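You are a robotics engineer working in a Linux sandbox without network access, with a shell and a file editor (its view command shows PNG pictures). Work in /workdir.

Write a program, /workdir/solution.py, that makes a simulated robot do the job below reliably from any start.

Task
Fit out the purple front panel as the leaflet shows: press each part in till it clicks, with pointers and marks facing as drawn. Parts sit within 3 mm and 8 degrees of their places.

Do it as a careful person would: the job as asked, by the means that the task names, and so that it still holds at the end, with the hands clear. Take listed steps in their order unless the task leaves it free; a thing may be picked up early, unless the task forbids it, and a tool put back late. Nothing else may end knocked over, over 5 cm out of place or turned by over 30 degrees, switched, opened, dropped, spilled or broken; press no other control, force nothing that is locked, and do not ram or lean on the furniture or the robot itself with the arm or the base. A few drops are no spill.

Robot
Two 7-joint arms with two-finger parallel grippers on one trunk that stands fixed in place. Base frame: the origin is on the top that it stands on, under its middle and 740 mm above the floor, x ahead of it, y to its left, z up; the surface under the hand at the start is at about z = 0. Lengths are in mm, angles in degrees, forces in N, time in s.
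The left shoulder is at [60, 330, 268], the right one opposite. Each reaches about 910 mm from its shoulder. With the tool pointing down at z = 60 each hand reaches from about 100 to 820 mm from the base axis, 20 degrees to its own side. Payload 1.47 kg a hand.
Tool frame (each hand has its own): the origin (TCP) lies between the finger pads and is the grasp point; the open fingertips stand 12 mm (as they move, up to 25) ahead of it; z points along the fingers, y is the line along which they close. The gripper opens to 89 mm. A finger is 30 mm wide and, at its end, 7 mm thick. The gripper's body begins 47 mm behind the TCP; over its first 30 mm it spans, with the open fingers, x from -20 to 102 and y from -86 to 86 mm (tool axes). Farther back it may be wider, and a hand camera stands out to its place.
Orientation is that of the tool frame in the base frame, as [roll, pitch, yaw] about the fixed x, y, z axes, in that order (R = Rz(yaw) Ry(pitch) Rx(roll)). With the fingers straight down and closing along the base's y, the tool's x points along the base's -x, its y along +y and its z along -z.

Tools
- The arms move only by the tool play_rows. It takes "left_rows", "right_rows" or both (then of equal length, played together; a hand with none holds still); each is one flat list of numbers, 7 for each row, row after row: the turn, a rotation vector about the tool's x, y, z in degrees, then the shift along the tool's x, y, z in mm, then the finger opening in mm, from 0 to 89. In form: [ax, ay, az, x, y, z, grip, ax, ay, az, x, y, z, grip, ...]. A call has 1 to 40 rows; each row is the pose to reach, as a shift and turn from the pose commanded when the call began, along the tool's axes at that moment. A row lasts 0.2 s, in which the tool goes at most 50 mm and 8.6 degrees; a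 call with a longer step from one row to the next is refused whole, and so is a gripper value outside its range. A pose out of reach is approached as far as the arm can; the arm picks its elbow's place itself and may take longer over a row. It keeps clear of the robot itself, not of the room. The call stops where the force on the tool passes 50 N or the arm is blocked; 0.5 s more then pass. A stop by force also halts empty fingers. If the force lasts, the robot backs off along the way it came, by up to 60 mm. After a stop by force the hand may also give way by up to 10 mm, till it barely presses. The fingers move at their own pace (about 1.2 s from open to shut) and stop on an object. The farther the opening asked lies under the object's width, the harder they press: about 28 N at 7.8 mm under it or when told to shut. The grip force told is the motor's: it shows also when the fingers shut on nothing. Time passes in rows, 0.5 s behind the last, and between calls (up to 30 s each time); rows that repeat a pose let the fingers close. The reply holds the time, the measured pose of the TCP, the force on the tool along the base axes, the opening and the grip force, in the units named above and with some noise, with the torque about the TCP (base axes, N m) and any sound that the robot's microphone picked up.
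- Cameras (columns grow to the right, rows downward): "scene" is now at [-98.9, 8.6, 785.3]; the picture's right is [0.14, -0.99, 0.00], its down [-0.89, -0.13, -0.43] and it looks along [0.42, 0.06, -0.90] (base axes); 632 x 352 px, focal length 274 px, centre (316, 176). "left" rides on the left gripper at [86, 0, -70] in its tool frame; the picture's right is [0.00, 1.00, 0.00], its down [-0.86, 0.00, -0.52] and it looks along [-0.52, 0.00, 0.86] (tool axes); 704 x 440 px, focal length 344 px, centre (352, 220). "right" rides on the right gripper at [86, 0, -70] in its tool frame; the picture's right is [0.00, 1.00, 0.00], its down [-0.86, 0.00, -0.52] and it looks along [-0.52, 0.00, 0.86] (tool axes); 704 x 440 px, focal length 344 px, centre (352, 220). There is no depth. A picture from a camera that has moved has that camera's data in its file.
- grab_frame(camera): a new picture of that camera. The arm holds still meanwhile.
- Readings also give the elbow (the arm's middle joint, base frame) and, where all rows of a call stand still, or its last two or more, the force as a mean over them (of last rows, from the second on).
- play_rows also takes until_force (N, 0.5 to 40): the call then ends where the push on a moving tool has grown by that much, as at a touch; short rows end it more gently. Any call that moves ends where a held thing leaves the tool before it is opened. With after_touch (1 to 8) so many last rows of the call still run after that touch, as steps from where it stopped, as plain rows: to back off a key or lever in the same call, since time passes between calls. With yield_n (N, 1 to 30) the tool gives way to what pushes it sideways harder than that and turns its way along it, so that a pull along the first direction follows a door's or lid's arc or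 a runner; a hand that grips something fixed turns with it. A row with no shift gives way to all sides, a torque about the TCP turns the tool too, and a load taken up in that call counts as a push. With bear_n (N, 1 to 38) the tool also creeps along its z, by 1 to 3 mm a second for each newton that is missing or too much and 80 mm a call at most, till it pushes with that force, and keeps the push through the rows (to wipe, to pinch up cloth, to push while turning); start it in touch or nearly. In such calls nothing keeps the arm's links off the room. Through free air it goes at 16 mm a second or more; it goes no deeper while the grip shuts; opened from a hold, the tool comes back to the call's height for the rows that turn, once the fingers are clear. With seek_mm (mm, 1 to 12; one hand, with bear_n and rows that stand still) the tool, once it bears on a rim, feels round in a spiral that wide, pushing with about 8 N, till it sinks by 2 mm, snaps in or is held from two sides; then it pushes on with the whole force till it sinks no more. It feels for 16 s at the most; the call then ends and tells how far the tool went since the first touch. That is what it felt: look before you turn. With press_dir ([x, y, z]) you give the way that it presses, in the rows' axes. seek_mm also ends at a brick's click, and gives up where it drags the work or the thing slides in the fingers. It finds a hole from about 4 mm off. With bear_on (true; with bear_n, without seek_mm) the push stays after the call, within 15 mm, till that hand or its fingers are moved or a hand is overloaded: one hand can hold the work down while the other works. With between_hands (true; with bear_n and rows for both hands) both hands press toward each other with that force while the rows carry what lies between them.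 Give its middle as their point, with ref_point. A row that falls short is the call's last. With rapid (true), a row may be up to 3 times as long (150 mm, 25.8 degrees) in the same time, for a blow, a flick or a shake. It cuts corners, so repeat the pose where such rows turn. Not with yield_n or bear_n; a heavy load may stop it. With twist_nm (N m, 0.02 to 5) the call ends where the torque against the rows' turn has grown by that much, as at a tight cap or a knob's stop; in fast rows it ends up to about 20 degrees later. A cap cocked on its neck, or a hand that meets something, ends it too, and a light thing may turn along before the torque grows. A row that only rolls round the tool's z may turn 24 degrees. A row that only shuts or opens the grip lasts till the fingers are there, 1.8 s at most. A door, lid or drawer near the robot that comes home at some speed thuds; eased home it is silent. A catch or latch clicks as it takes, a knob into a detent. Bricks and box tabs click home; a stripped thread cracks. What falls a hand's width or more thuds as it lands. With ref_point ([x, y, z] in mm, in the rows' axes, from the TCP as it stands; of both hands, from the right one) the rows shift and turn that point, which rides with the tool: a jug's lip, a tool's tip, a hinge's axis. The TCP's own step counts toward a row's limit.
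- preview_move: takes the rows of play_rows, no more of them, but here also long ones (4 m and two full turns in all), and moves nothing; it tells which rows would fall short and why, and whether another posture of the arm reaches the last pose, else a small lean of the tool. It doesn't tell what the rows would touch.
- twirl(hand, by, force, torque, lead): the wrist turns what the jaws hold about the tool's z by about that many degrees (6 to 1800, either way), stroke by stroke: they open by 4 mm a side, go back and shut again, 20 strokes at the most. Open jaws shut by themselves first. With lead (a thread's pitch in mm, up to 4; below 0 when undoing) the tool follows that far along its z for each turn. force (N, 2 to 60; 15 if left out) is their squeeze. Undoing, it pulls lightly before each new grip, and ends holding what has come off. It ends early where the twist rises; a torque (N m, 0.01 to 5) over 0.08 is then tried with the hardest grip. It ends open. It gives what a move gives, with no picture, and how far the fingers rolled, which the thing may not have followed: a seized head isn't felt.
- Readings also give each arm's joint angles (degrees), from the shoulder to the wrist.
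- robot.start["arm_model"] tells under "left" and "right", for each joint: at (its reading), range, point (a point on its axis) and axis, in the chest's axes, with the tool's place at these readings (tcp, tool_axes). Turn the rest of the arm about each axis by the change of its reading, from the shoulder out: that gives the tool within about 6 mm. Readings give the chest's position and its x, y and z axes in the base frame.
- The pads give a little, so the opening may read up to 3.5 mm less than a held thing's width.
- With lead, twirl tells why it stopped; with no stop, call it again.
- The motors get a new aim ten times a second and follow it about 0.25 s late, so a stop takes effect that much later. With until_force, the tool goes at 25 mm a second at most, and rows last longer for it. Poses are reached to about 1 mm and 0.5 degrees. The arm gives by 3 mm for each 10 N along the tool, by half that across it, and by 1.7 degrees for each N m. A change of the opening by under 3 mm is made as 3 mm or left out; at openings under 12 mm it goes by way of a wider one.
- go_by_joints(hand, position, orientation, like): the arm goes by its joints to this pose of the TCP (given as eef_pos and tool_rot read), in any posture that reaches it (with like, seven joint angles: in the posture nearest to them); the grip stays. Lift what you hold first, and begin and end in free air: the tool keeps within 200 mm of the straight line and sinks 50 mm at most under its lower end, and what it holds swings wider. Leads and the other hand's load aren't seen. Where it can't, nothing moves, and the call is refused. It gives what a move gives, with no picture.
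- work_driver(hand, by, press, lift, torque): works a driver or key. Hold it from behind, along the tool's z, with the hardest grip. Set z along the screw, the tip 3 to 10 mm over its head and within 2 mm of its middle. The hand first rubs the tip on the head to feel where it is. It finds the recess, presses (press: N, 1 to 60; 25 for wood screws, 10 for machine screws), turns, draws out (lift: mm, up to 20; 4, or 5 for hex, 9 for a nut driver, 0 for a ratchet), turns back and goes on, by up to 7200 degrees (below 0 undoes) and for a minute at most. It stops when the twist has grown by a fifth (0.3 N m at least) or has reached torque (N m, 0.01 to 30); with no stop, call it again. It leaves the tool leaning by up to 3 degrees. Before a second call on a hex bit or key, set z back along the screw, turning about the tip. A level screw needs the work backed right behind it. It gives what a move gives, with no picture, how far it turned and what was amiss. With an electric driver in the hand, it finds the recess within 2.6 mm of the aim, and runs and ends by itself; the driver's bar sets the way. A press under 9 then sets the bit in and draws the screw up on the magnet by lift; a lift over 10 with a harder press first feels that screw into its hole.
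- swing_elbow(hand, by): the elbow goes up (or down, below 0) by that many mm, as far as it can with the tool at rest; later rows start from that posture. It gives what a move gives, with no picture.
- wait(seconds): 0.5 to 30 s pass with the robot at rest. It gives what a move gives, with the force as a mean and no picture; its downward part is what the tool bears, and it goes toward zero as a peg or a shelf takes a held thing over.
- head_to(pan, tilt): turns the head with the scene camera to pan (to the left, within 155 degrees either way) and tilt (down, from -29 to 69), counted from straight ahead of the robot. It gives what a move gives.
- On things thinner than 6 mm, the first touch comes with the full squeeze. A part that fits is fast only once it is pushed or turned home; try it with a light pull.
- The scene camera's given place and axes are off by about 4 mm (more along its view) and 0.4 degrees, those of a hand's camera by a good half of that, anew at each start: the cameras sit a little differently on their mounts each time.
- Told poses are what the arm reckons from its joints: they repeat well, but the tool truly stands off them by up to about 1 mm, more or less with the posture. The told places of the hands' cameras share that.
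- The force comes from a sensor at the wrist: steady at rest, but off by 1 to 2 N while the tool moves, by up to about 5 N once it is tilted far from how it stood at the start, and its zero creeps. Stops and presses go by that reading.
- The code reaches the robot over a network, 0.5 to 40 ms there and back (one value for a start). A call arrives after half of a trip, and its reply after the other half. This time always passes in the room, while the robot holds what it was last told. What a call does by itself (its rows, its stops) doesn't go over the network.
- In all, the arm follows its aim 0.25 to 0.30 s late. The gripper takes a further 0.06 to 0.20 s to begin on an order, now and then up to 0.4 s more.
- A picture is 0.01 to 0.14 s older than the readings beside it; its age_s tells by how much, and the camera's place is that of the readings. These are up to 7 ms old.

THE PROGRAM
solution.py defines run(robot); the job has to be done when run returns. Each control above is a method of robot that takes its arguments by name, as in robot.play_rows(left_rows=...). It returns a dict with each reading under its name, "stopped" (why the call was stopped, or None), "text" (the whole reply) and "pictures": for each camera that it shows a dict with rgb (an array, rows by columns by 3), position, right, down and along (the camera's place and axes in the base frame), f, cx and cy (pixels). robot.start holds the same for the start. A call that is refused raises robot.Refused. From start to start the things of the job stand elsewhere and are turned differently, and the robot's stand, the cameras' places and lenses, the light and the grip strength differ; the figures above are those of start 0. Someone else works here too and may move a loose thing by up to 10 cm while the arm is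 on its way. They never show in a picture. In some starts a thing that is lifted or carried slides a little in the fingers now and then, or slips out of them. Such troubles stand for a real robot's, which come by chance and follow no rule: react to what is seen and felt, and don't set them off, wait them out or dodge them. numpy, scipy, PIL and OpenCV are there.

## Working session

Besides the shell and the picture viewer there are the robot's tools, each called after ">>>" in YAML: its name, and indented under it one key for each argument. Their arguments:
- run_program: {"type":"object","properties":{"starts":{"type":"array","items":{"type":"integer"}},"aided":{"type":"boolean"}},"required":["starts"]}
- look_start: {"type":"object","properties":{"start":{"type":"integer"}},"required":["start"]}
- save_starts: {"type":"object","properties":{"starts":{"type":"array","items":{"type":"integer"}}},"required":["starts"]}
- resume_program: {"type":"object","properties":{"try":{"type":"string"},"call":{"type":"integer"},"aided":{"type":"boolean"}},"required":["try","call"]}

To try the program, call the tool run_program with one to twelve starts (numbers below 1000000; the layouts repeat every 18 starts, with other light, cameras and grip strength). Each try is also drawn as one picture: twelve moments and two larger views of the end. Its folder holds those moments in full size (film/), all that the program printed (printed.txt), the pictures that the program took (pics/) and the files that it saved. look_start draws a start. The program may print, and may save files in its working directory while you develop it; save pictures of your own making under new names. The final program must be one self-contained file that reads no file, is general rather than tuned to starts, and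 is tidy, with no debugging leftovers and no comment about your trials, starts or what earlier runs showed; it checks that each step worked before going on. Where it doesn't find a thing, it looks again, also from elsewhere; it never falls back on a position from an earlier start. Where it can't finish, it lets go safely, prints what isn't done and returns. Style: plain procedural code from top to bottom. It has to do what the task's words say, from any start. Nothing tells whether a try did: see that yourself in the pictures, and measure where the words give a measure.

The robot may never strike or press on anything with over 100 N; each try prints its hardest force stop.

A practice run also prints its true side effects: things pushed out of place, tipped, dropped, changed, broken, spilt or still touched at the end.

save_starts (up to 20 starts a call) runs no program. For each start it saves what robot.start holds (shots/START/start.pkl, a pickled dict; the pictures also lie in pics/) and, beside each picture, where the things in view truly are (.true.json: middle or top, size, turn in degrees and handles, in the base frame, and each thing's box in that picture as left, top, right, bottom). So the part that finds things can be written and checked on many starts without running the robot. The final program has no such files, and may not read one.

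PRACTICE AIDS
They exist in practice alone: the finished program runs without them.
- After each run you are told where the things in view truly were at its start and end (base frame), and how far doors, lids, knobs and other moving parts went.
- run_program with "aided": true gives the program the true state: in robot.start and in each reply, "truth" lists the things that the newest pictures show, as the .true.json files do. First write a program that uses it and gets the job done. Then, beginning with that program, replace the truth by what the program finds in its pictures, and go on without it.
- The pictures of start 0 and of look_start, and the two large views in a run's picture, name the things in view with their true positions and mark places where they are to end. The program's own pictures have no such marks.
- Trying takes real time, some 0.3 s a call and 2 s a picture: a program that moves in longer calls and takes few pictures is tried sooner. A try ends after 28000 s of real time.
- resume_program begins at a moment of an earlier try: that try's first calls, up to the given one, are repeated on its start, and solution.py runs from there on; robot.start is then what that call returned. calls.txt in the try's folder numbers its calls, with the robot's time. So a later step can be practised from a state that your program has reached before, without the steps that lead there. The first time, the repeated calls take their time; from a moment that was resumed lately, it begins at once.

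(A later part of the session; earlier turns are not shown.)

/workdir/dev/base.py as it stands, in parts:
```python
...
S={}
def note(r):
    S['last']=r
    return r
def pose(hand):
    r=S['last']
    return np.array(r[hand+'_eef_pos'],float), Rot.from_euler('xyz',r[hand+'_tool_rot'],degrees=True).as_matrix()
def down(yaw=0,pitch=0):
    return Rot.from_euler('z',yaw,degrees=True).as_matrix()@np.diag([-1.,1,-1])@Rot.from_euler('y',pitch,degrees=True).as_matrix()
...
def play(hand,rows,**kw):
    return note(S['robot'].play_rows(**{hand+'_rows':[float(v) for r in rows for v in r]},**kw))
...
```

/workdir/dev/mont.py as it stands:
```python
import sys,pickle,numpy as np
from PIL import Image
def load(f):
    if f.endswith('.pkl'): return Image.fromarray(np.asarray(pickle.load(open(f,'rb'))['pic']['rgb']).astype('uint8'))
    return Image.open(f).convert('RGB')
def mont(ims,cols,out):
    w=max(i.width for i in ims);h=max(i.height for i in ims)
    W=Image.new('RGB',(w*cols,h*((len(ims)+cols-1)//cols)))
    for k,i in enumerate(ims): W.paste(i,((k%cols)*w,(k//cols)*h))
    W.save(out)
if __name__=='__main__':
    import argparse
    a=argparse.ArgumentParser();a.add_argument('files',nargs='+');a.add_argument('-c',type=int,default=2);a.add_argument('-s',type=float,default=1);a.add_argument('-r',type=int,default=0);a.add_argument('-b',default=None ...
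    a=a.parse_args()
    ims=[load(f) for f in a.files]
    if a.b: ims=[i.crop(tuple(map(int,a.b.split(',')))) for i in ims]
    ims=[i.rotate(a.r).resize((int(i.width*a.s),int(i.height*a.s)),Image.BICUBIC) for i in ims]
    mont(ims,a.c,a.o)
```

View /workdir/pics/m2.png

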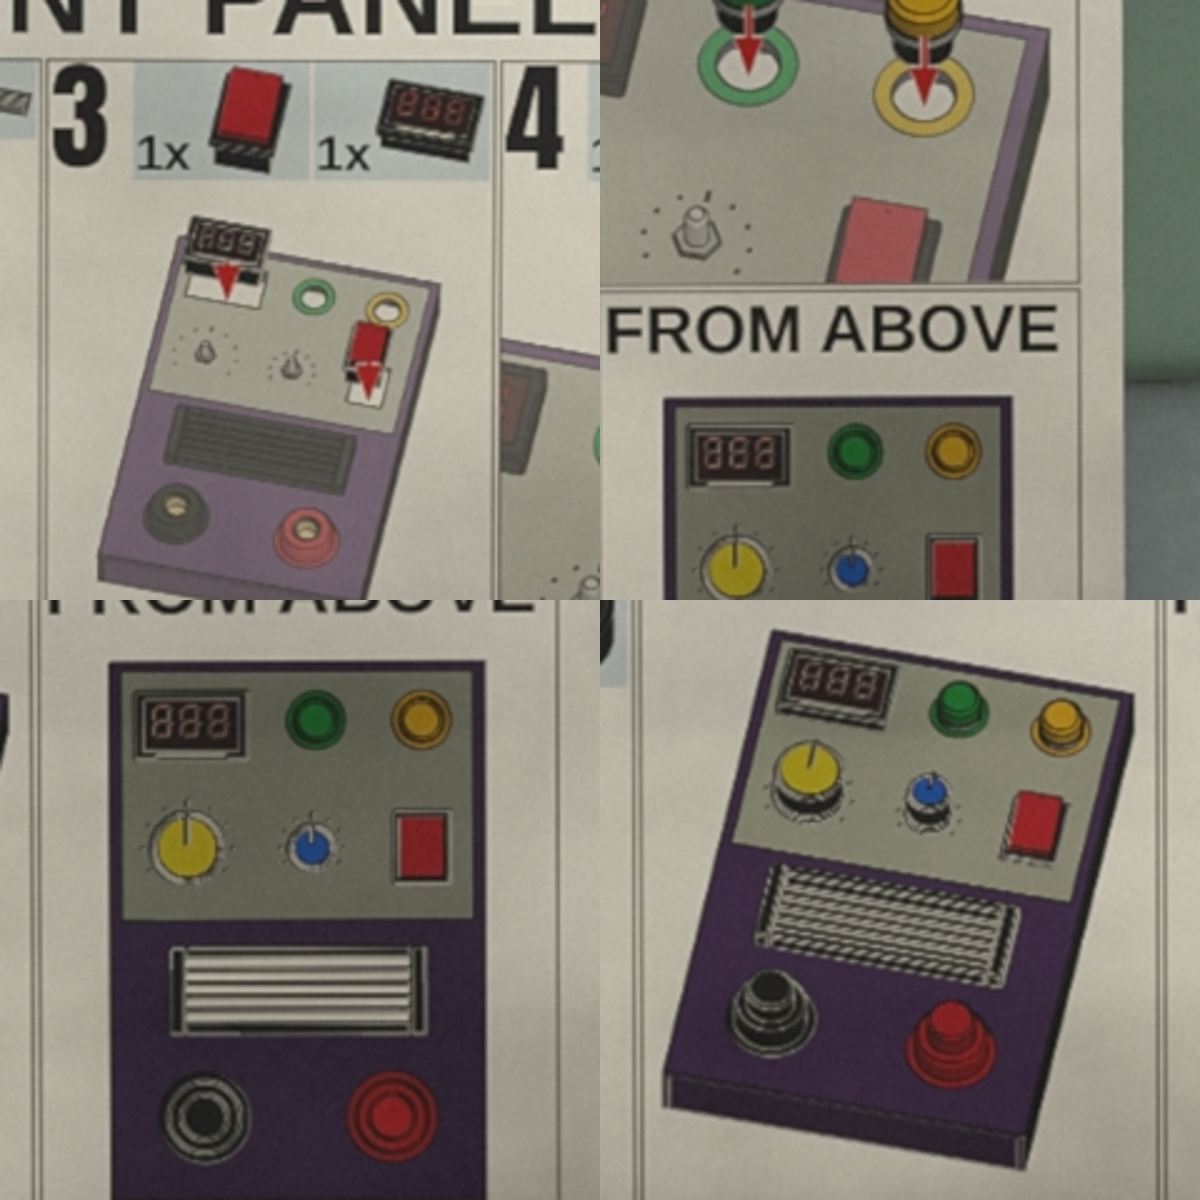

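View /workdir/pics/m3.png

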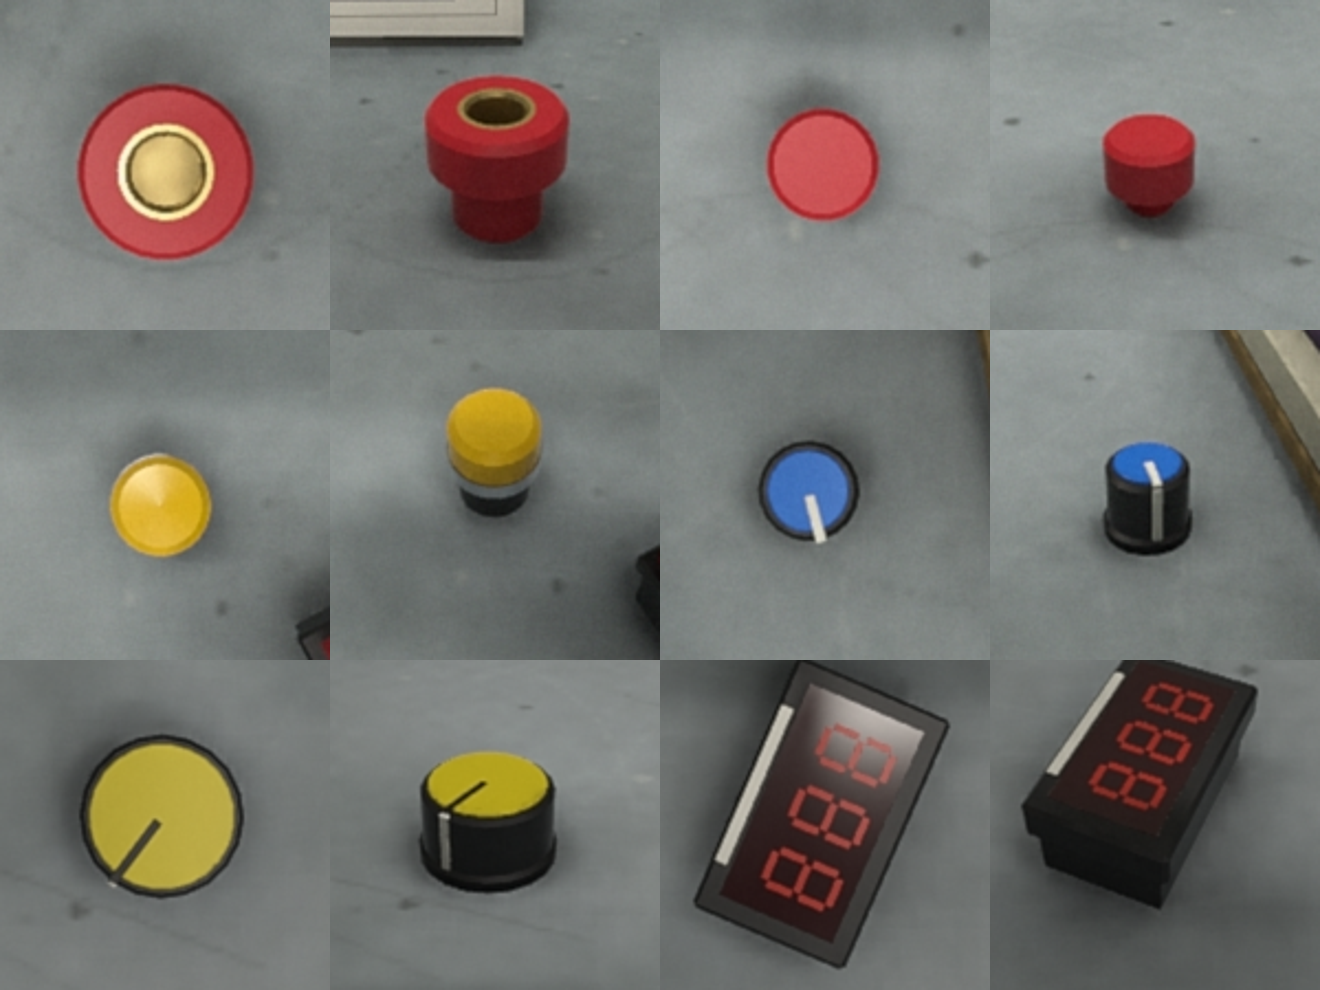

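View /workdir/pics/m.png

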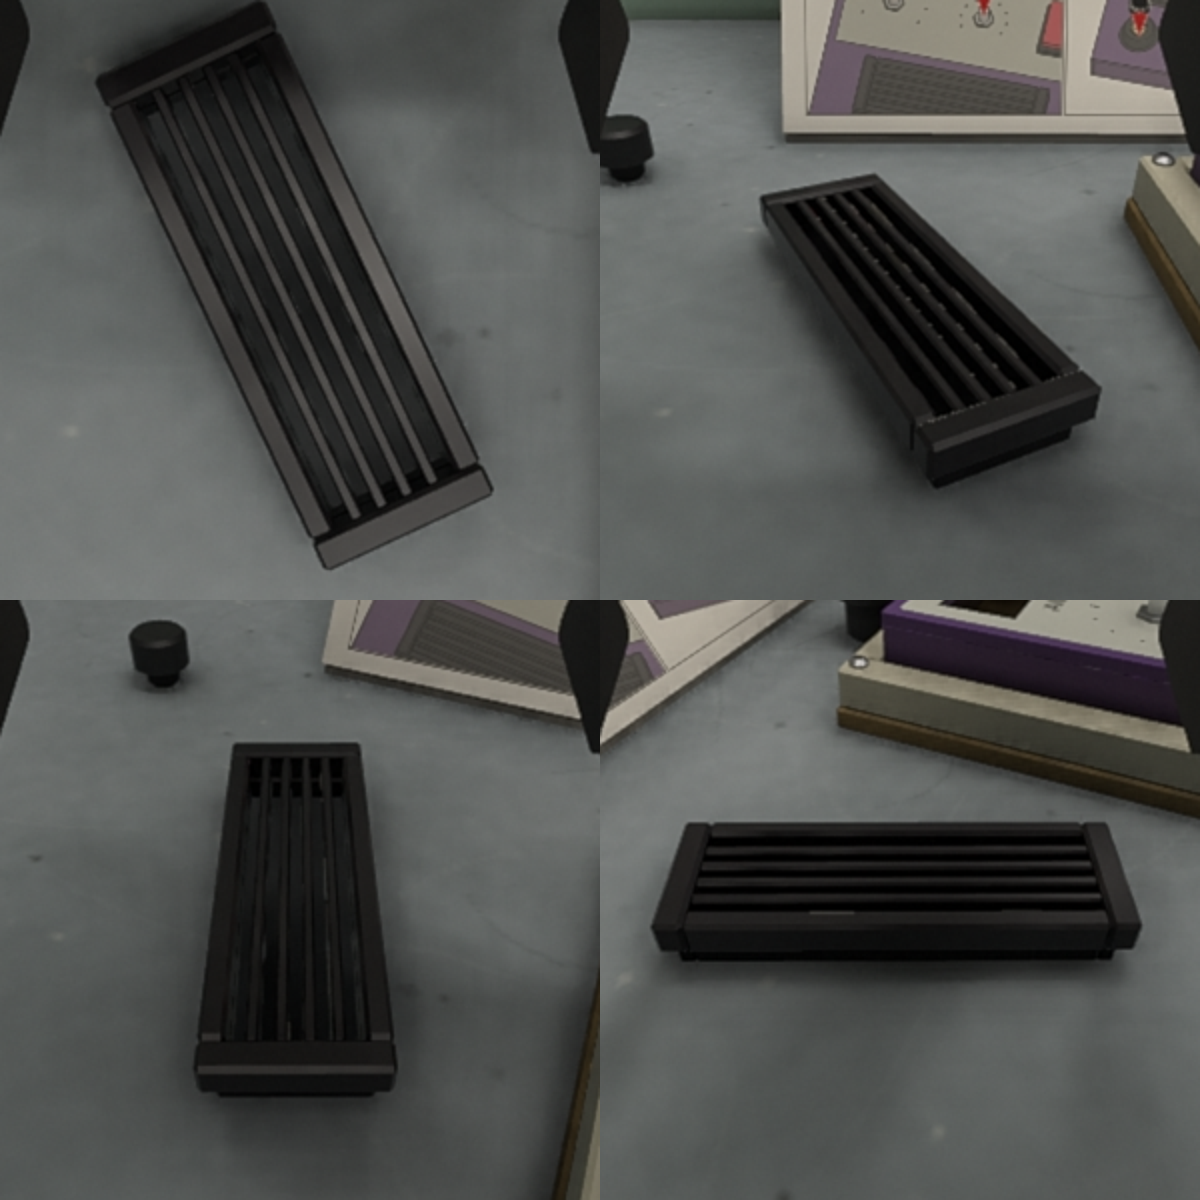

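```bash
cd /workdir; cat > dev/u.py <<'EOF'
import numpy as np, pickle, cv2, json
from scipy.spatial.transform import Rotation as Rot
from scipy.ndimage import map_coordinates
from PIL import Image
def cam(pic):
    R=np.array([pic['right'],pic['down'],pic['along']],float).T
    u,_,v=np.linalg.svd(R)
    return dict(rgb=np.asarray(pic['rgb']).astype(np.float32),p=np.array(pic['position'],float),R=u@v,f=pic['f'],c=np.array([pic['cx']-.5,pic['cy']-.5]))
def loadpng(f):
    d=json.load(open(f[:-4]+'.json')); d['rgb']=np.asarray(Image.open(f).convert('RGB')); return d
def proj(c,P):
    q=(np.asarray(P,float)-c['p'])@c['R']
    return q[...,:2]/q[...,2:]*c['f']+c['c']
def onplane(c,uv,z):
    uv=np.asarray(uv,float)
    d=np.concatenate([(uv-c['c'])/c['f'],np.ones(uv.shape[:-1]+(1,))],-1)@c['R'].T
    return c['p']+d*((z-c['p'][2])/d[...,2:])
def ortho(c,x0,y0,hx,hy,z,s):
    X,Y=np.meshgrid(x0+hx-np.arange(int(2*hx*s))/s,y0+hy-np.arange(int(2*hy*s))/s,indexing='ij')
    uv=proj(c,np.stack([X,Y,np.full_like(X,z)],-1)).astype(np.float32)
    return cv2.remap(c['rgb'],uv[...,0],uv[...,1],cv2.INTER_CUBIC)
def save(im,f): Image.fromarray(np.clip(im,0,255).astype('uint8')).save(f)
EOF
cat > dev/t1.py <<'EOF'
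from u import *
from scipy.optimize import least_squares
D=[pickle.load(open(f'/workdir/runs/002_start1/leaf{i}.pkl','rb')) for i in range(7)]
print({k:v for k,v in D[0]['pic'].items() if k!='rgb'})
C=[cam(d['pic']) for d in D]
def px(x,y): return [703-(x-.5)/2,439-(y-.5)/2]
for n,p in dict(g=(720,353),y=(826,353),m0=(545,329),m1=(650,388),r0=(803,447),r1=(853,513),v0=(578,588),v1=(828,665),b=(606,758),r=(799,758),f0=(527,304),f1=(882,554),k1=(591,480),k2=(717,480),o0=(517,295),o1=(895,848)).items():
    q=onplane(C[0],px(*p),36); print(n,np.round([5-q[1],q[0]-345],1))
s=cam(loadpng('/workdir/shots/1/pics/000_scene.png'))
for p in [(316,244),(298,275),(335,275),(316,292),(216,250),(418,254)]: print(p,onplane(s,p,0).round())
EOF
cd dev; python3 t1.py; cd ../runs/004_start1;  python3 ../../dev/mont.py rocker_switch0.pkl yellow_pilot_lamp{0,1}.pkl -r 180 -s 1.6 -b 190,0,450,200 -c 3 -o /workdir/pics/m.png; ls film
```

```text
{'position': array([381.9,   5.5, 328.7]), 'right': array([-6.0e-04,  1.0e+00, -1.4e-03]), 'down': array([9.984e-01, 6.000e-04, 5.600e-02]), 'along': array([ 0.056 , -0.0014, -0.9984]), 'f': 343.7, 'cx': 352.0, 'cy': 220.0, 'age_s': 0.023}
g [ 7.  90.5]
y [52.5 90.6]
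m0 [-68.3 100.9]
m1 [-23.   75.4]
r0 [42.3 50.1]
r1 [63.3 22.1]
v0 [-52.9  -9.4]
v1 [ 52.1 -41.3]
b [-40.5 -79.3]
r [ 39.7 -79.3]
f0 [-76.2 111.8]
f1 [75.4  4.9]
k1 [-47.9  36. ]
k2 [ 5.7 36.1]
o0 [-80.6 115.7]
o1 [  79.1 -115.6]
(316, 244) [96.  3.  0.]
(298, 275) [14. 48.  0.]
(335, 275) [ 16. -47.   0.]
(316, 292) [-26.   1.   0.]
(216, 250) [ 75. 272.   0.]
(418, 254) [  74. -270.    0.]
00_0s.png
01_5s.png
02_16s.png
03_22s.png
04_27s.png
05_32s.png
06_45s.png
07_51s.png
08_56s.png
09_63s.png
10_76s.png
11_76s.png
```

View /workdir/pics/m.png

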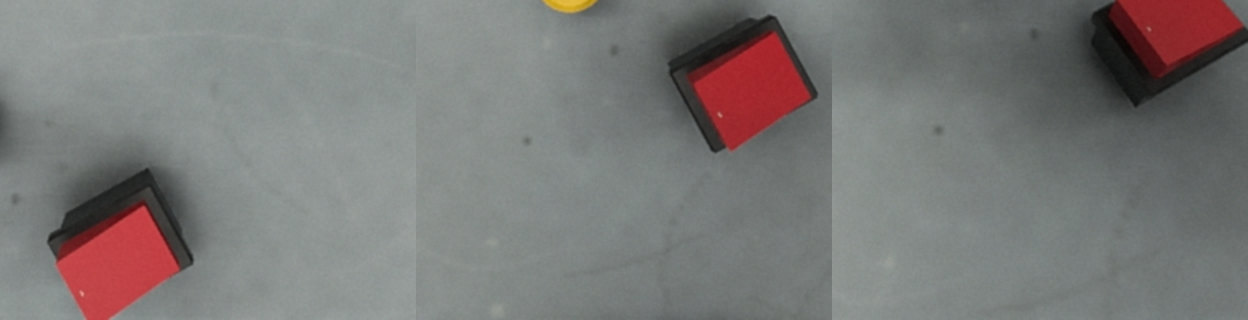

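View /workdir/runs/004_start1/film.png

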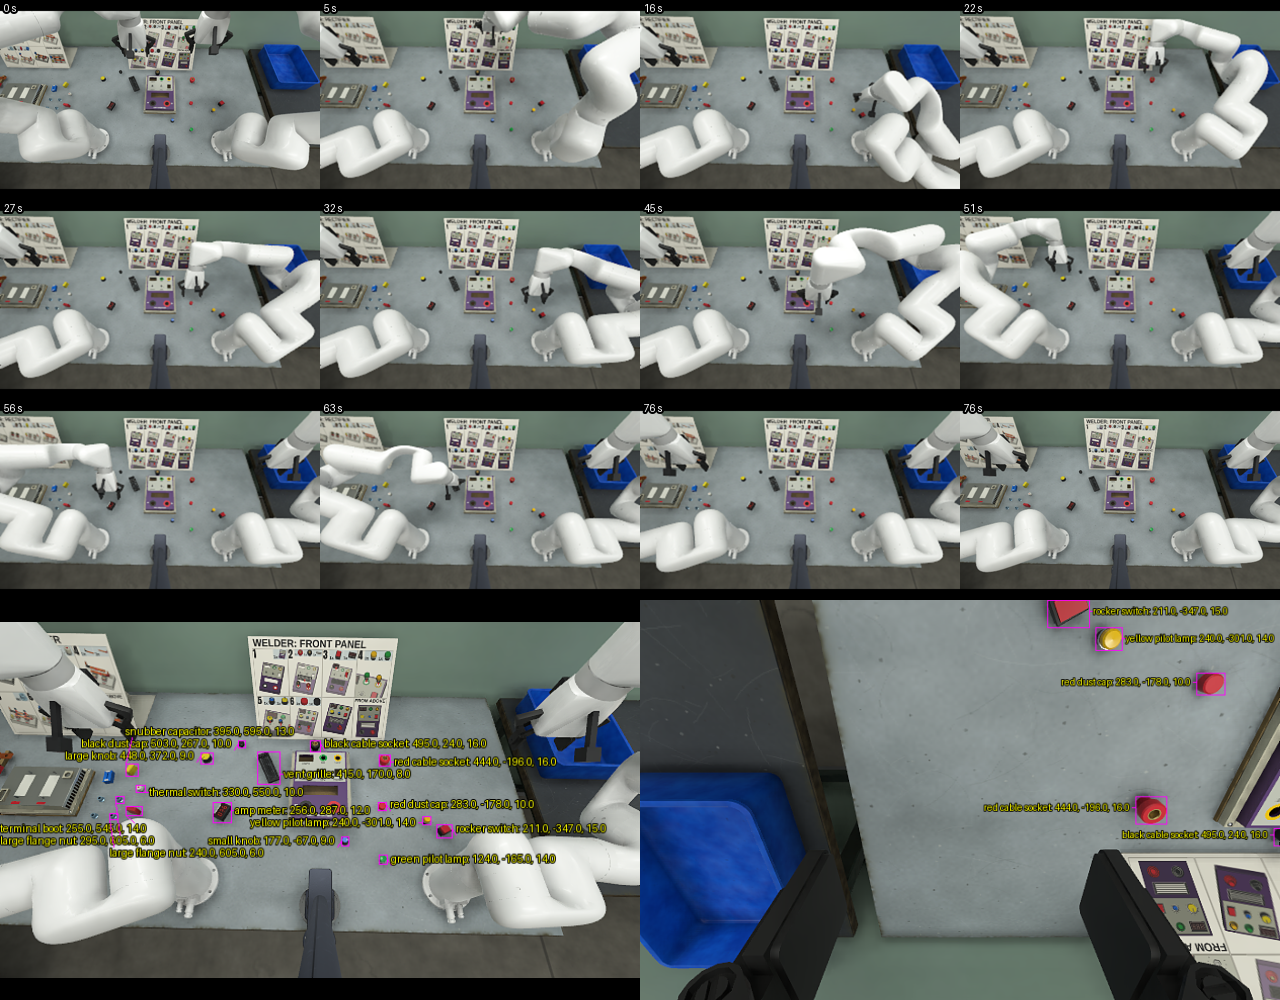

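```bash
cd /workdir; cat >> dev/base.py <<'EOF'
SIDE={'left':1,'right':-1}
def shoulder(hand): return np.array([60.,330*SIDE[hand]])
def wrap(a): return (a+180)%360-180
def polar(hand):
    p,R=pose(hand); d=p[:2]-shoulder(hand); az=np.degrees(np.arctan2(d[1],d[0]))
    yaw=np.degrees(np.arctan2(-R[0,1],R[1,1])); near=S['last'][hand+'_joint angles'][6]+180
    return np.array([np.hypot(*d),az,p[2],near+wrap(SIDE[hand]*(yaw-az)-near)])
def topolar(hand,p,yaw):
    d=np.array(p[:2])-shoulder(hand); az=np.degrees(np.arctan2(d[1],d[0]))
    return np.array([np.hypot(*d),az,p[2],(SIDE[hand]*(yaw-az))%360])
def unpolar(hand,q):
    a=np.radians(q[1]); return np.array([*(shoulder(hand)+q[0]*np.array([np.cos(a),np.sin(a)])),q[2]]), q[1]+SIDE[hand]*q[3]
def prev(hand,qs,grip=50):
    p0,R0=pose(hand); y0=unpolar(hand,polar(hand))[1]; rows=[]
    for q in qs:
        p,y=unpolar(hand,q); rows+=[0,0,-(y-y0),*(R0.T@(p-p0)),grip]
    return S['robot'].preview_move(**{hand+'_rows':[float(v) for v in rows]})
def travel(hand,p,yaw,grip,step=40):
    a=polar(hand); b=topolar(hand,p,yaw)
    n=int(max(1,np.ceil(np.sqrt((b[0]-a[0])**2+(b[2]-a[2])**2+(np.radians(b[1]-a[1])*max(a[0],b[0]))**2)/step),np.ceil(abs(unpolar(hand,a)[1]-unpolar(hand,b)[1])/7.5)))
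    W=[unpolar(hand,a+(b-a)*k/n) for k in range(1,n+1)]
    for i in range(0,n,22):
        p0,R0=pose(hand)
        r=play(hand,[[*Rot.from_matrix(R0.T@down(y)).as_rotvec(degrees=True),*(R0.T@(q-p0)),grip] for q,y in W[i:i+22]])
        if r['stopped']: print('STOP',r['stopped']); break
    return r
EOF
cat dev/base.py > solution.py; cat >> solution.py <<'EOF'
def run(robot):
    S['robot']=robot; note(robot.start)
    travel('left',[380,450,330],60,89)
    travel('right',[380,-200,330],-150,89)
    print(S['last']['right_joint angles'])
    out={}
    t=time.time()
    for az in (-20,20,60,90,110):
        for rel in (15,45,90,135,180,225,270,315,345):
            rs=[260,220,200,180,170,160,150,140,130,120,110,100]
            r=prev('right',[[300,min(az,50),150,rel]]+[[x,az,35,rel] for x in rs])
            out[az,rel]=r
    for x,y in [(17,218),(80,159),(66,199),(84,224),(95,216),(94,40),(112,2),(91,-54),(31,-152)]:
        for rel in (15,45,90,135,180,225,270,315,345):
            qs=[topolar('right',p,0) for p in ([300,0,150],[250,y,150],[x,y,120],[x,y,35])]
            for q in qs:q[3]=rel
            out[x,y,rel]=prev('right',qs)
    print(time.time()-t)
    pickle.dump(out,open('prev.pkl','wb'))
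    print(out[20,180]); print(out[17,218,90])
EOF
```

```text
(no output)
```

>>> run_program:
  starts: [1]
  aided: true

```text
start 1: the program ran to its end; ended at 9 s after 128 calls; force stops 0; side effects: none; picture: runs/005_start1/film.png
truly, at the start (base frame, mm): black cable socket middle [495.0, 24.0, 16.0], turned -162.0 degrees; black dust cap middle [503.0, 267.0, 10.0], turned 29.0 degrees; red cable socket middle [444.0, -196.0, 16.0], turned 27.0 degrees; red dust cap middle [283.0, -178.0, 10.0], turned -142.0 degrees; green pilot lamp middle [124.0, -165.0, 14.0], turned 24.0 degrees; yellow pilot lamp middle [240.0, -301.0, 14.0], turned -98.0 degrees; large knob middle [448.0, 372.0, 9.0], turned 53.0 degrees; small knob middle [177.0, -67.0, 9.0], turned -176.0 degrees; rocker switch middle [285.0, -355.0, 15.0], turned 34.0 degrees; amp meter middle [256.0, 287.0, 12.0], turned 157.0 degrees; vent grille middle [415.0, 170.0, 8.0], turned -155.0 degrees; front panel middle [345.0, 5.0, 30.0], turned -90.0 degrees; leaflet middle [629.0, 5.0, 133.0], turned -90.0 degrees
truly, at the end (base frame, mm): black cable socket middle [495.0, 24.0, 16.0], turned -162.0 degrees; black dust cap middle [503.0, 267.0, 10.0], turned 29.0 degrees; red cable socket middle [444.0, -196.0, 16.0], turned 27.0 degrees; red dust cap middle [283.0, -178.0, 10.0], turned -142.0 degrees; green pilot lamp middle [124.0, -165.0, 14.0], turned 24.0 degrees; yellow pilot lamp middle [240.0, -301.0, 14.0], turned -98.0 degrees; large knob middle [448.0, 372.0, 9.0], turned 53.0 degrees; small knob middle [177.0, -67.0, 9.0], turned -176.0 degrees; rocker switch middle [285.0, -355.0, 15.0], turned 34.0 degrees; amp meter middle [256.0, 287.0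, 12.0], turned 157.0 degrees; vent grille middle [415.0, 170.0, 8.0], turned -155.0 degrees; thermal switch middle [330.0, 550.0, 10.0], turned -90.0 degrees; snubber capacitor middle [395.0, 595.0, 13.0], turned -105.0 degrees; terminal boot middle [255.0, 545.0, 14.0], turned -10.0 degrees; front panel middle [345.0, 5.0, 30.0], turned -90.0 degrees; large flange nut middle [295.0, 605.0, 6.0], turned -39.0 degrees
d 13.0 degrees; no clear posture reaches the last pose from here)', 'right hand would fall short': 'row 3, 4 (row 3: the arm would meet the other arm; short by 138.0 mm and 13.0 degrees; no clear posture reaches the last pose from here)', 'truth': [{'name': 'black cable socket', 'centre': [495.0, 24.0, 16.0], 'size': [32.0, 32.0, 31.0], 'yaw': -162.0, 'tilt': 0, 'foot_top_z': [0.0, 31.0]}, {'name': 'black dust cap', 'centre': [503.0, 267.0, 10.0], 'size': [21.0, 21.0, 20.0], 'yaw': 29.0, 'tilt': 0, 'foot_top_z': [0.0, 20.0]}, {'name': 'red cable socket', 'centre': [444.0, -196.0, 16.0], 'size': [32.0, 32.0, 31.0], 'yaw': 27.0, 'tilt': 0, 'foot_top_z': [0.0, 31.0]}, {'name': 'red dust cap', 'centre': [283.0, -178.0, 10.0], 'size': [21.0, 21.0, 20.0], 'yaw': -142.0, 'tilt': 0, 'foot_top_z': [0.0, 20.0]}, {'name': 'green pilot lamp', 'centre': [124.0, -165.0, 14.0], 'size': [19.0, 19.0, 28.0], 'yaw': 24.0, 'tilt': 0, 'foot_top_z': [0.0, 28.0]}, {'name': 'yellow pilot lamp', 'centre': [240.0, -301.0, 14.0], 'size': [19.0, 19.0, 28.0], 'yaw': -98.0, 'tilt': 0, 'foot_top_z': [0.0, 28.0]}, {'name': 'large knob', 'centre': [448.0, 372.0, 9.0], 'size': [31.0, 31.0, 19.0], 'yaw': 53.0, 'tilt': 0, 'foot_top_z': [0.0, 19.0]}, {'name': 'small knob', 'centre': [177.0, -67.0, 9.0], 'size': [20.0, 20.0, 19.0], 'yaw': -176.0, 'tilt': 0, 'foot_top_z': [0.0, 19.0]}, {'name':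 'rocker switch', 'centre': [285.0, -355.0, 15.0], 'size': [25.0, 32.0, 30.0], 'yaw': 34.0, 'tilt': 0, 'foot_top_z': [0.0, 30.0]}, {'name': 'amp meter', 'centre': [256.0, 287.0, 12.0], 'size': [49.0, 30.0, 23.0], 'yaw': 157.0, 'tilt': 0, 'foot_top_z': [0.0, 23.0]}, {'name': 'vent grille', 'centre': [415.0, 170.0, 8.0], 'size': [110.0, 38.0, 16.0], 'yaw': -155.0, 'tilt': 0, 'foot_top_z': [0.0, 16.0]}, {'name': 'thermal switch', 'centre': [330.0, 550.0, 10.0], 'size': [16.0, 16.0, 19.0], 'yaw': -90.0, 'tilt': 0, 'foot_top_z': [0.0, 19.0]}, {'name': 'snubber capacitor', 'centre': [395.0, 595.0, 13.0], 'size': [14.0, 31.0, 26.0], 'yaw': -105.0, 'tilt': 0, 'foot_top_z': [0.0, 26.0]}, {'name': 'terminal boot', 'centre': [255.0, 545.0, 14.0], 'size': [12.0, 28.0, 28.0], 'yaw': -10.0, 'tilt': 0, 'foot_top_z': [0.0, 28.0]}, {'name': 'front panel', 'centre': [345.0, 5.0, 30.0], 'size': [160.0, 230.0, 43.0], 'yaw': -90.0, 'tilt': 0, 'foot_top_z': [8.0, 51.0]}, {'name': 'large flange nut', 'centre': [295.0, 605.0, 6.0], 'size': [18.0, 18.0, 11.0], 'yaw': -39.0, 'tilt': 0, 'foot_top_z': [0.0, 11.0]}], 'pictures': {}}
```

```bash
cd /workdir; head -c 900 runs/005_start1/printed.txt; python3 - <<'EOF'
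import pickle,re
o=pickle.load(open('runs/005_start1/prev.pkl','rb'))
rs=[300,260,220,200,180,170,160,150,140,130,120,110,100]
why={}
def s(r,rs=None):
    t=r.get('right hand would fall short')
    if not t: return 'ok'
    m=re.search(r'\(row (\d+): ([^;]*);',t)
    k=why.setdefault(m.group(2),chr(97+len(why)))
    return f'{rs[int(m.group(1))-1] if rs else m.group(1)}{k}'+('' if 'no clear posture' in t else '*')
print()
rels=(15,45,90,135,180,225,270,315,345)
for az in (-20,20,60,90,110): print(az,[s(o[az,rel],rs) for rel in rels])
for x,y in [(17,218),(80,159),(66,199),(84,224),(95,216),(94,40),(112,2),(91,-54),(31,-152)]: print(x,y,[s(o[x,y,rel]) for rel in rels])
print(why)
print(set(re.sub(r'[\d.]+','N',r['text'].split(';')[-1]) for r in o.values()))
EOF
```

```text
[30.2, -25.9, -6.4, 124.9, -2.7, 81.1, -5.1]
83.08053541183472
{'stopped': None, 'text': "right hand would fall short: row 6, 7, 8, 9, 10, 11, 12, 13 (row 6: the arm would meet the robot's body; short by 10.0 mm and 0.0 degrees; no clear posture reaches the last pose from here; it does with the tool turned by [-27.0, 13.0, 0.0] degrees about the base axes)", 'right hand would fall short': "row 6, 7, 8, 9, 10, 11, 12, 13 (row 6: the arm would meet the robot's body; short by 10.0 mm and 0.0 degrees; no clear posture reaches the last pose from here; it does with the tool turned by [-27.0, 13.0, 0.0] degrees about the base axes)", 'truth': [{'name': 'black cable socket', 'centre': [495.0, 24.0, 16.0], 'size': [32.0, 32.0, 31.0], 'yaw': -162.0, 'tilt': 0, 'foot_top_z': [0.0, 31.0]}, {'name': 'black dust cap', 'centre': [503.0, 267.0, 10.0], 'size': [21.0, 21.0, 20.0], 'yaw': 29.0, 'tilt': 0, 
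-20 ['180a', '170a', '170a', '170a', '170a', '170a', '170a', '180a', '200a']
20 ['170a', '170a', '170a', '170a', '170a', '170a', '170a', '180a', '200a']
60 ['170b', '170b', '170b', '170b', '170b', '170b', '170b', '180a', '200a']
90 ['260a', '260a', '260a', '260a', '170b', '260a', '260a', '180a', '200a']
110 ['180a', '260a', '260a', '260a', '260a', '260a', '260a', '260a', '260a']
17 218 ['3c', '3c', '3c', '3c', '3c', '3c', '3c', '3c', '3c']
80 159 ['ok', 'ok', 'ok', 'ok', '4c*', 'ok', 'ok', 'ok', 'ok']
66 199 ['3c', '3c', '3c', '3c', '3c', '3c', '3c', '3c', '3c']
84 224 ['3c', '3c', '3c', '3c', '3c', '3c', '3c', '3c', '3c']
95 216 ['3c', '3c', '3c', '3c', '3c', '3c', '3c', '3c', '3c']
94 40 ['ok', '4a', 'ok', '4a', '4a', 'ok', 'ok', '4a', '4a']
112 2 ['ok', 'ok', '4a', 'ok', 'ok', 'ok', 'ok', 'ok', '4a']
91 -54 ['4a', '4a', 'ok', 'ok', '4a', '4a', 'ok', 'ok', 'ok']
31 -152 ['ok', 'ok', 'ok', 'ok', 'ok', 'ok', '4a*', '4a*', '4d*']
{"the arm would meet the robot's body": 'a', 'joint 4 at its end (1 is at the shoulder)': 'b', 'the arm would meet the other arm': 'c', 'joint 4, 7 at its end (1 is at the shoulder)': 'd'}
{' it does with the tool turned by [-N, N, N] degrees about the base axes)', ' no clear posture reaches the last pose from here)', ' it does with the tool turned by [N, N, N] degrees about the base axes)', 'every row is in reach', ' it does with the tool turned by [-N, -N, N] degrees about the base axes)', ' it does with the tool turned by [N, -N, N] degrees about the base axes)', ' another posture of the arm reaches the last pose)'}
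```

```bash
cd /workdir; cat > dev/geo.py <<'EOF'
from u import *
from scipy.ndimage import gaussian_filter1d
COLOURS = dict(bench=(130,135,135), black=(30,30,30), red=(185,40,50), yellow=(205,170,30), green=(40,145,65), blue=(45,95,190),
  brass=(180,150,85), steel=(135,140,145), white=(205,205,195), plate=(175,180,165), purple=(90,65,115), grey=(70,70,70), hole=(45,35,25), glass=(50,25,25))
def disc(r,z,x=0,y=0,n=32):
    a=np.arange(n)*2*np.pi/n
    return np.c_[x+r*np.cos(a),y+r*np.sin(a),np.full(n,float(z))]
def rect(a,b,z,x=0,y=0):
    return np.array([[x+i*a/2,y+j*b/2,z] for i,j in ((-1,-1),(1,-1),(1,1),(-1,1))],float)
def drum(r,z0,z1,bevel=0,x=0,y=0): return np.vstack([disc(r,z0,x,y),disc(r,z1-bevel,x,y),disc(r-bevel,z1,x,y)])
def block(a,b,z0,z1,x=0,y=0): return np.vstack([rect(a,b,z0,x,y),rect(a,b,z1,x,y)])
def outline(c,solids,gap=1.5):
    """solids: list of (colour, verts) in drawing order"""
    H,W=c['rgb'].shape[:2]
    lab=np.full((2*H,2*W),-1,np.int16); hulls=[]
    for k,(col,V) in enumerate(solids):
        uv=proj(c,V); h=cv2.convexHull(uv.astype(np.float32),returnPoints=False)[:,0]
        cv2.fillConvexPoly(lab,np.round((uv[h]*2+.5)*16).astype(np.int32),k,shift=4); hulls.append((uv,h))
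    rgb=np.array([COLOURS.get(s[0],(np.nan,)*3) for s in solids]+[COLOURS['bench']],float)
    out=[];base=0
    for k,(uv,h) in enumerate(hulls):
        i,j=h,np.roll(h,-1); e=uv[j]-uv[i]; L=np.linalg.norm(e,axis=1)+1e-9; cum=np.r_[0,np.cumsum(L)]
        s=np.arange(.5,cum[-1],gap); m=np.searchsorted(cum,s)-1; t=(s-cum[m])/L[m]
        p=uv[i[m]]+e[m]*t[:,None]; n=np.c_[e[m,1],-e[m,0]]/L[m,None]
        ok=(p[:,0]>8)&(p[:,0]<W-9)&(p[:,1]>8)&(p[:,1]<H-9)
        at=lambda d: lab[tuple(np.clip(np.round((p+d*n)*2+.5).astype(int),0,[2*W-1,2*H-1]).T[::-1])]
        o=at(1.0); diff=rgb[k]-rgb[o]
        ok&=(at(-.8)==k)&(o<k)&(at(2.0)<k)&(np.linalg.norm(diff,axis=1)>45)
        out.append(np.c_[base+i[m],base+j[m],t,n,diff,np.full(len(t),k)][ok]); base+=len(uv)
    return np.vstack(out)
def pts(c,solids,E):
    V=np.vstack([s[1] for s in solids]); uv=proj(c,V)
    return uv[E[:,0].astype(int)]*(1-E[:,2:3])+uv[E[:,1].astype(int)]*E[:,2:3]
def measure(c,p,E,reach):
    n=E[:,3:5]; d=E[:,5:8]; s=np.arange(-reach-1.5,reach+1.51,.25)
    q=(p[:,None]+s[None,:,None]*n[:,None]).astype(np.float32)
    prof=np.einsum('ijk,ik->ij',cv2.remap(c['rgb'],q[...,0],q[...,1],cv2.INTER_LINEAR),d/(d*d).sum(1,keepdims=True))
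    g=-gaussian_filter1d(prof,2.4,axis=1,order=1,mode='nearest')*4
    w=g*np.exp(-.5*(s/reach)**2); k=w[:,5:-5].argmax(1)+5; r=np.arange(len(p))
    for _ in range(3): k=k+np.where(g[r,k+1]>g[r,k],1,np.where(g[r,k-1]>g[r,k],-1,0))
    a,b,e=g[r,k-1],g[r,k],g[r,k+1]
    off=s[k]+.25*np.clip(.5*(a-e)/np.minimum(a-2*b+e,-1e-9),-1,1)
    return p+off[:,None]*n,np.clip((b-.04)/.15,0,1)
def fit(build,x0,sig,reaches=(6,4,3,2,2,2),noise=1.0,verbose=False):
    """build(x)-> list of (cam, solids)"""
    x=np.array(x0,float); x0=x.copy(); sig=np.array(sig,float)
    for reach in reaches:
        sc=build(x); Es=[outline(c,s) for c,s in sc]
        M=[measure(c,pts(c,s,E),E,reach) if len(E) else (np.zeros((0,2)),np.zeros(0)) for (c,s),E in zip(sc,Es)]
        res=lambda x: np.concatenate([((pts(c,s,E)-m[0])*E[:,3:5]).sum(1) for (c,s),E,m in zip(build(x),Es,M)])
        w0=np.concatenate([m[1] for m in M]); r=res(x)
        J=np.array([(res(x+np.eye(len(x))[i]*.02)-r)/.02 for i in range(len(x))]).T
        dx=np.zeros(len(x))
        for _ in range(6):
            w=w0/(1+((r+J@dx)/(reach*.2))**2)/noise**2
            A=J.T@(J*w[:,None])+np.diag(sig**-2.)
            dx=-np.linalg.solve(A,J.T@(w*r)+(x-x0)/sig**2)
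        x+=dx; r=r+J@dx
        if verbose: print(reach,len(r),np.median(np.abs(r[w0>.5])).round(3),(w0*(np.abs(r)<1)).mean().round(2))
    fit.sd=np.sqrt(np.diag(np.linalg.inv(A))); fit.q=(w0*(np.abs(r)<1)).mean(); fit.med=np.median(np.abs(r[w0>.5]))
    return x
def nudge(c,x):
    d=dict(c); d['p']=c['p']+c['R']@x[:3]; d['R']=c['R']@Rot.from_rotvec(x[3:6],degrees=True).as_matrix()
    if len(x)>6: d['f']=c['f']+x[6]
    return d
def put(solids,p,yaw=0,R=None):
    if R is None: R=Rot.from_euler('z',yaw,degrees=True).as_matrix()
    return [(k,V@R.T+p) for k,V in solids]
def draw(c,solids,box=None,s=4):
    E=outline(c,solids); p=pts(c,solids,E)
    if box is None: box=(int(p[:,0].min()-12),int(p[:,1].min()-12),int(p[:,0].max()+12),int(p[:,1].max()+12))
    im=Image.fromarray(np.clip(c['rgb'],0,255).astype('uint8')).crop(box); im=np.array(im.resize((int(im.width*s),int(im.height*s)),Image.BICUBIC))
    for q in ((p-box[:2]+.5)*s-.5).round().astype(int):
        if 0<=q[0]<im.shape[1] and 0<=q[1]<im.shape[0]: im[q[1],q[0]]=(0,255,255)
    return Image.fromarray(im[::-1,::-1])
def fingermask(c):
    out=[]
    for poly in ([(0,470),(30,400),(100,390),(175,270),(215,270),(226,340),(185,470)],[(703,470),(673,400),(603,390),(528,270),(486,270),(472,340),(518,470)]):
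        d=np.c_[(np.array(poly)-c['c'])/c['f'],np.ones(7)]; out.append(('mask',c['p']+d@c['R'].T*80))
    return out
EOF
cat > dev/t2.py <<'EOF'
from geo import *
from mont import mont
C=[cam(pickle.load(open(f'/workdir/runs/002_start1/leaf{i}.pkl','rb'))['pic']) for i in range(7)]+[cam(loadpng('/workdir/shots/1/pics/000_right.png'))]
G=dict(z=36,fx=58,fy=0,fa=106,fb=152,gx=90,gy=-7,yx=90,yy=-52,lr=12,lh=7.3,mx=88,my=45,ma=25,mb=45,rx=36,ry=-53,ra=28,rb=21,vx=-25,vy=0,va=32,vb=104,bx=-79,by=40,sx=-79,sy=-40,sr=19.5,sh=11,ox=0,oy=0,oa=230,ob=160)
fixed={'vy','ox'}
def build(x):
    g=dict(zip(G,x[10:])); z=g['z']; globals().update({k+'_':v for k,v in g.items()})
    s=[('plate',rect(250,180,20)),('purple',block(oa_,ob_,z-14,z,ox_,oy_)),('plate',rect(fa_,fb_,z,fx_,fy_)),('green',disc(lr_,z,gx_,gy_)),('hole',disc(lh_,z,gx_,gy_)),('yellow',disc(lr_,z,yx_,yy_)),('hole',disc(lh_,z,yx_,yy_)),
     ('hole',rect(ma_,mb_,z,mx_,my_)),('hole',rect(ra_,rb_,z,rx_,ry_)),('hole',rect(va_,vb_,z,vx_,vy_)),('grey',disc(sr_,z,bx_,by_)),('hole',disc(sh_,z,bx_,by_)),('red',disc(sr_,z,sx_,sy_)),('hole',disc(sh_,z,sx_,sy_))]
    s[0]=('mask',s[0][1]); s.insert(1,('plate',rect(251,181,20)))
    s=put(s[2:],[x[7],x[8],0],x[9])
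    return [(nudge(c,x[:7]),s+fingermask(c)) for c in C]
x=fit(build,[0]*7+[345,5,0]+list(G.values()),[3,3,3,.3,.3,.3,.01,3,3,1]+[.001 if k in fixed else 3 for k in G],verbose=True)
print(x[:10].round(2),fit.sd[:10].round(2)); print({k:round(float(v),2) for k,v in zip(G,x[10:])})
B=build(x); mont([draw(*B[0],s=3),draw(*B[6],s=2.5)],2,'/workdir/pics/m.png')
EOF
cd dev; time python3 t2.py
```

```text
6 12588 0.216 0.87
4 12568 0.176 0.87
3 12573 0.165 0.87
2 12568 0.162 0.87
2 12573 0.161 0.87
2 12572 0.161 0.87
[-5.3000e-01  2.9800e+00  4.1000e-01  2.2000e-01  8.0000e-02  3.0000e-02
 -0.0000e+00  3.4697e+02  5.5700e+00  6.0000e-02] [2.05 0.29 0.14 0.01 0.01 0.01 0.01 0.29 2.05 0.01]
{'z': 37.53, 'fx': 57.89, 'fy': 0.0, 'fa': 106.3, 'fb': 150.25, 'gx': 89.88, 'gy': -8.03, 'yx': 89.86, 'yy': -52.94, 'lr': 12.25, 'lh': 7.6, 'mx': 87.89, 'my': 44.91, 'ma': 25.91, 'mb': 44.93, 'rx': 35.92, 'ry': -52.98, 'ra': 27.81, 'rb': 20.89, 'vx': -25.1, 'vy': 0.0, 'va': 32.17, 'vb': 104.1, 'bx': -79.11, 'by': 39.98, 'sx': -79.07, 'sy': -40.05, 'sr': 19.52, 'sh': 10.82, 'ox': 0.0, 'oy': 0.03, 'oa': 229.68, 'ob': 159.84}
real	0m2.339s
user	0m2.830s
sys	0m0.217s
```

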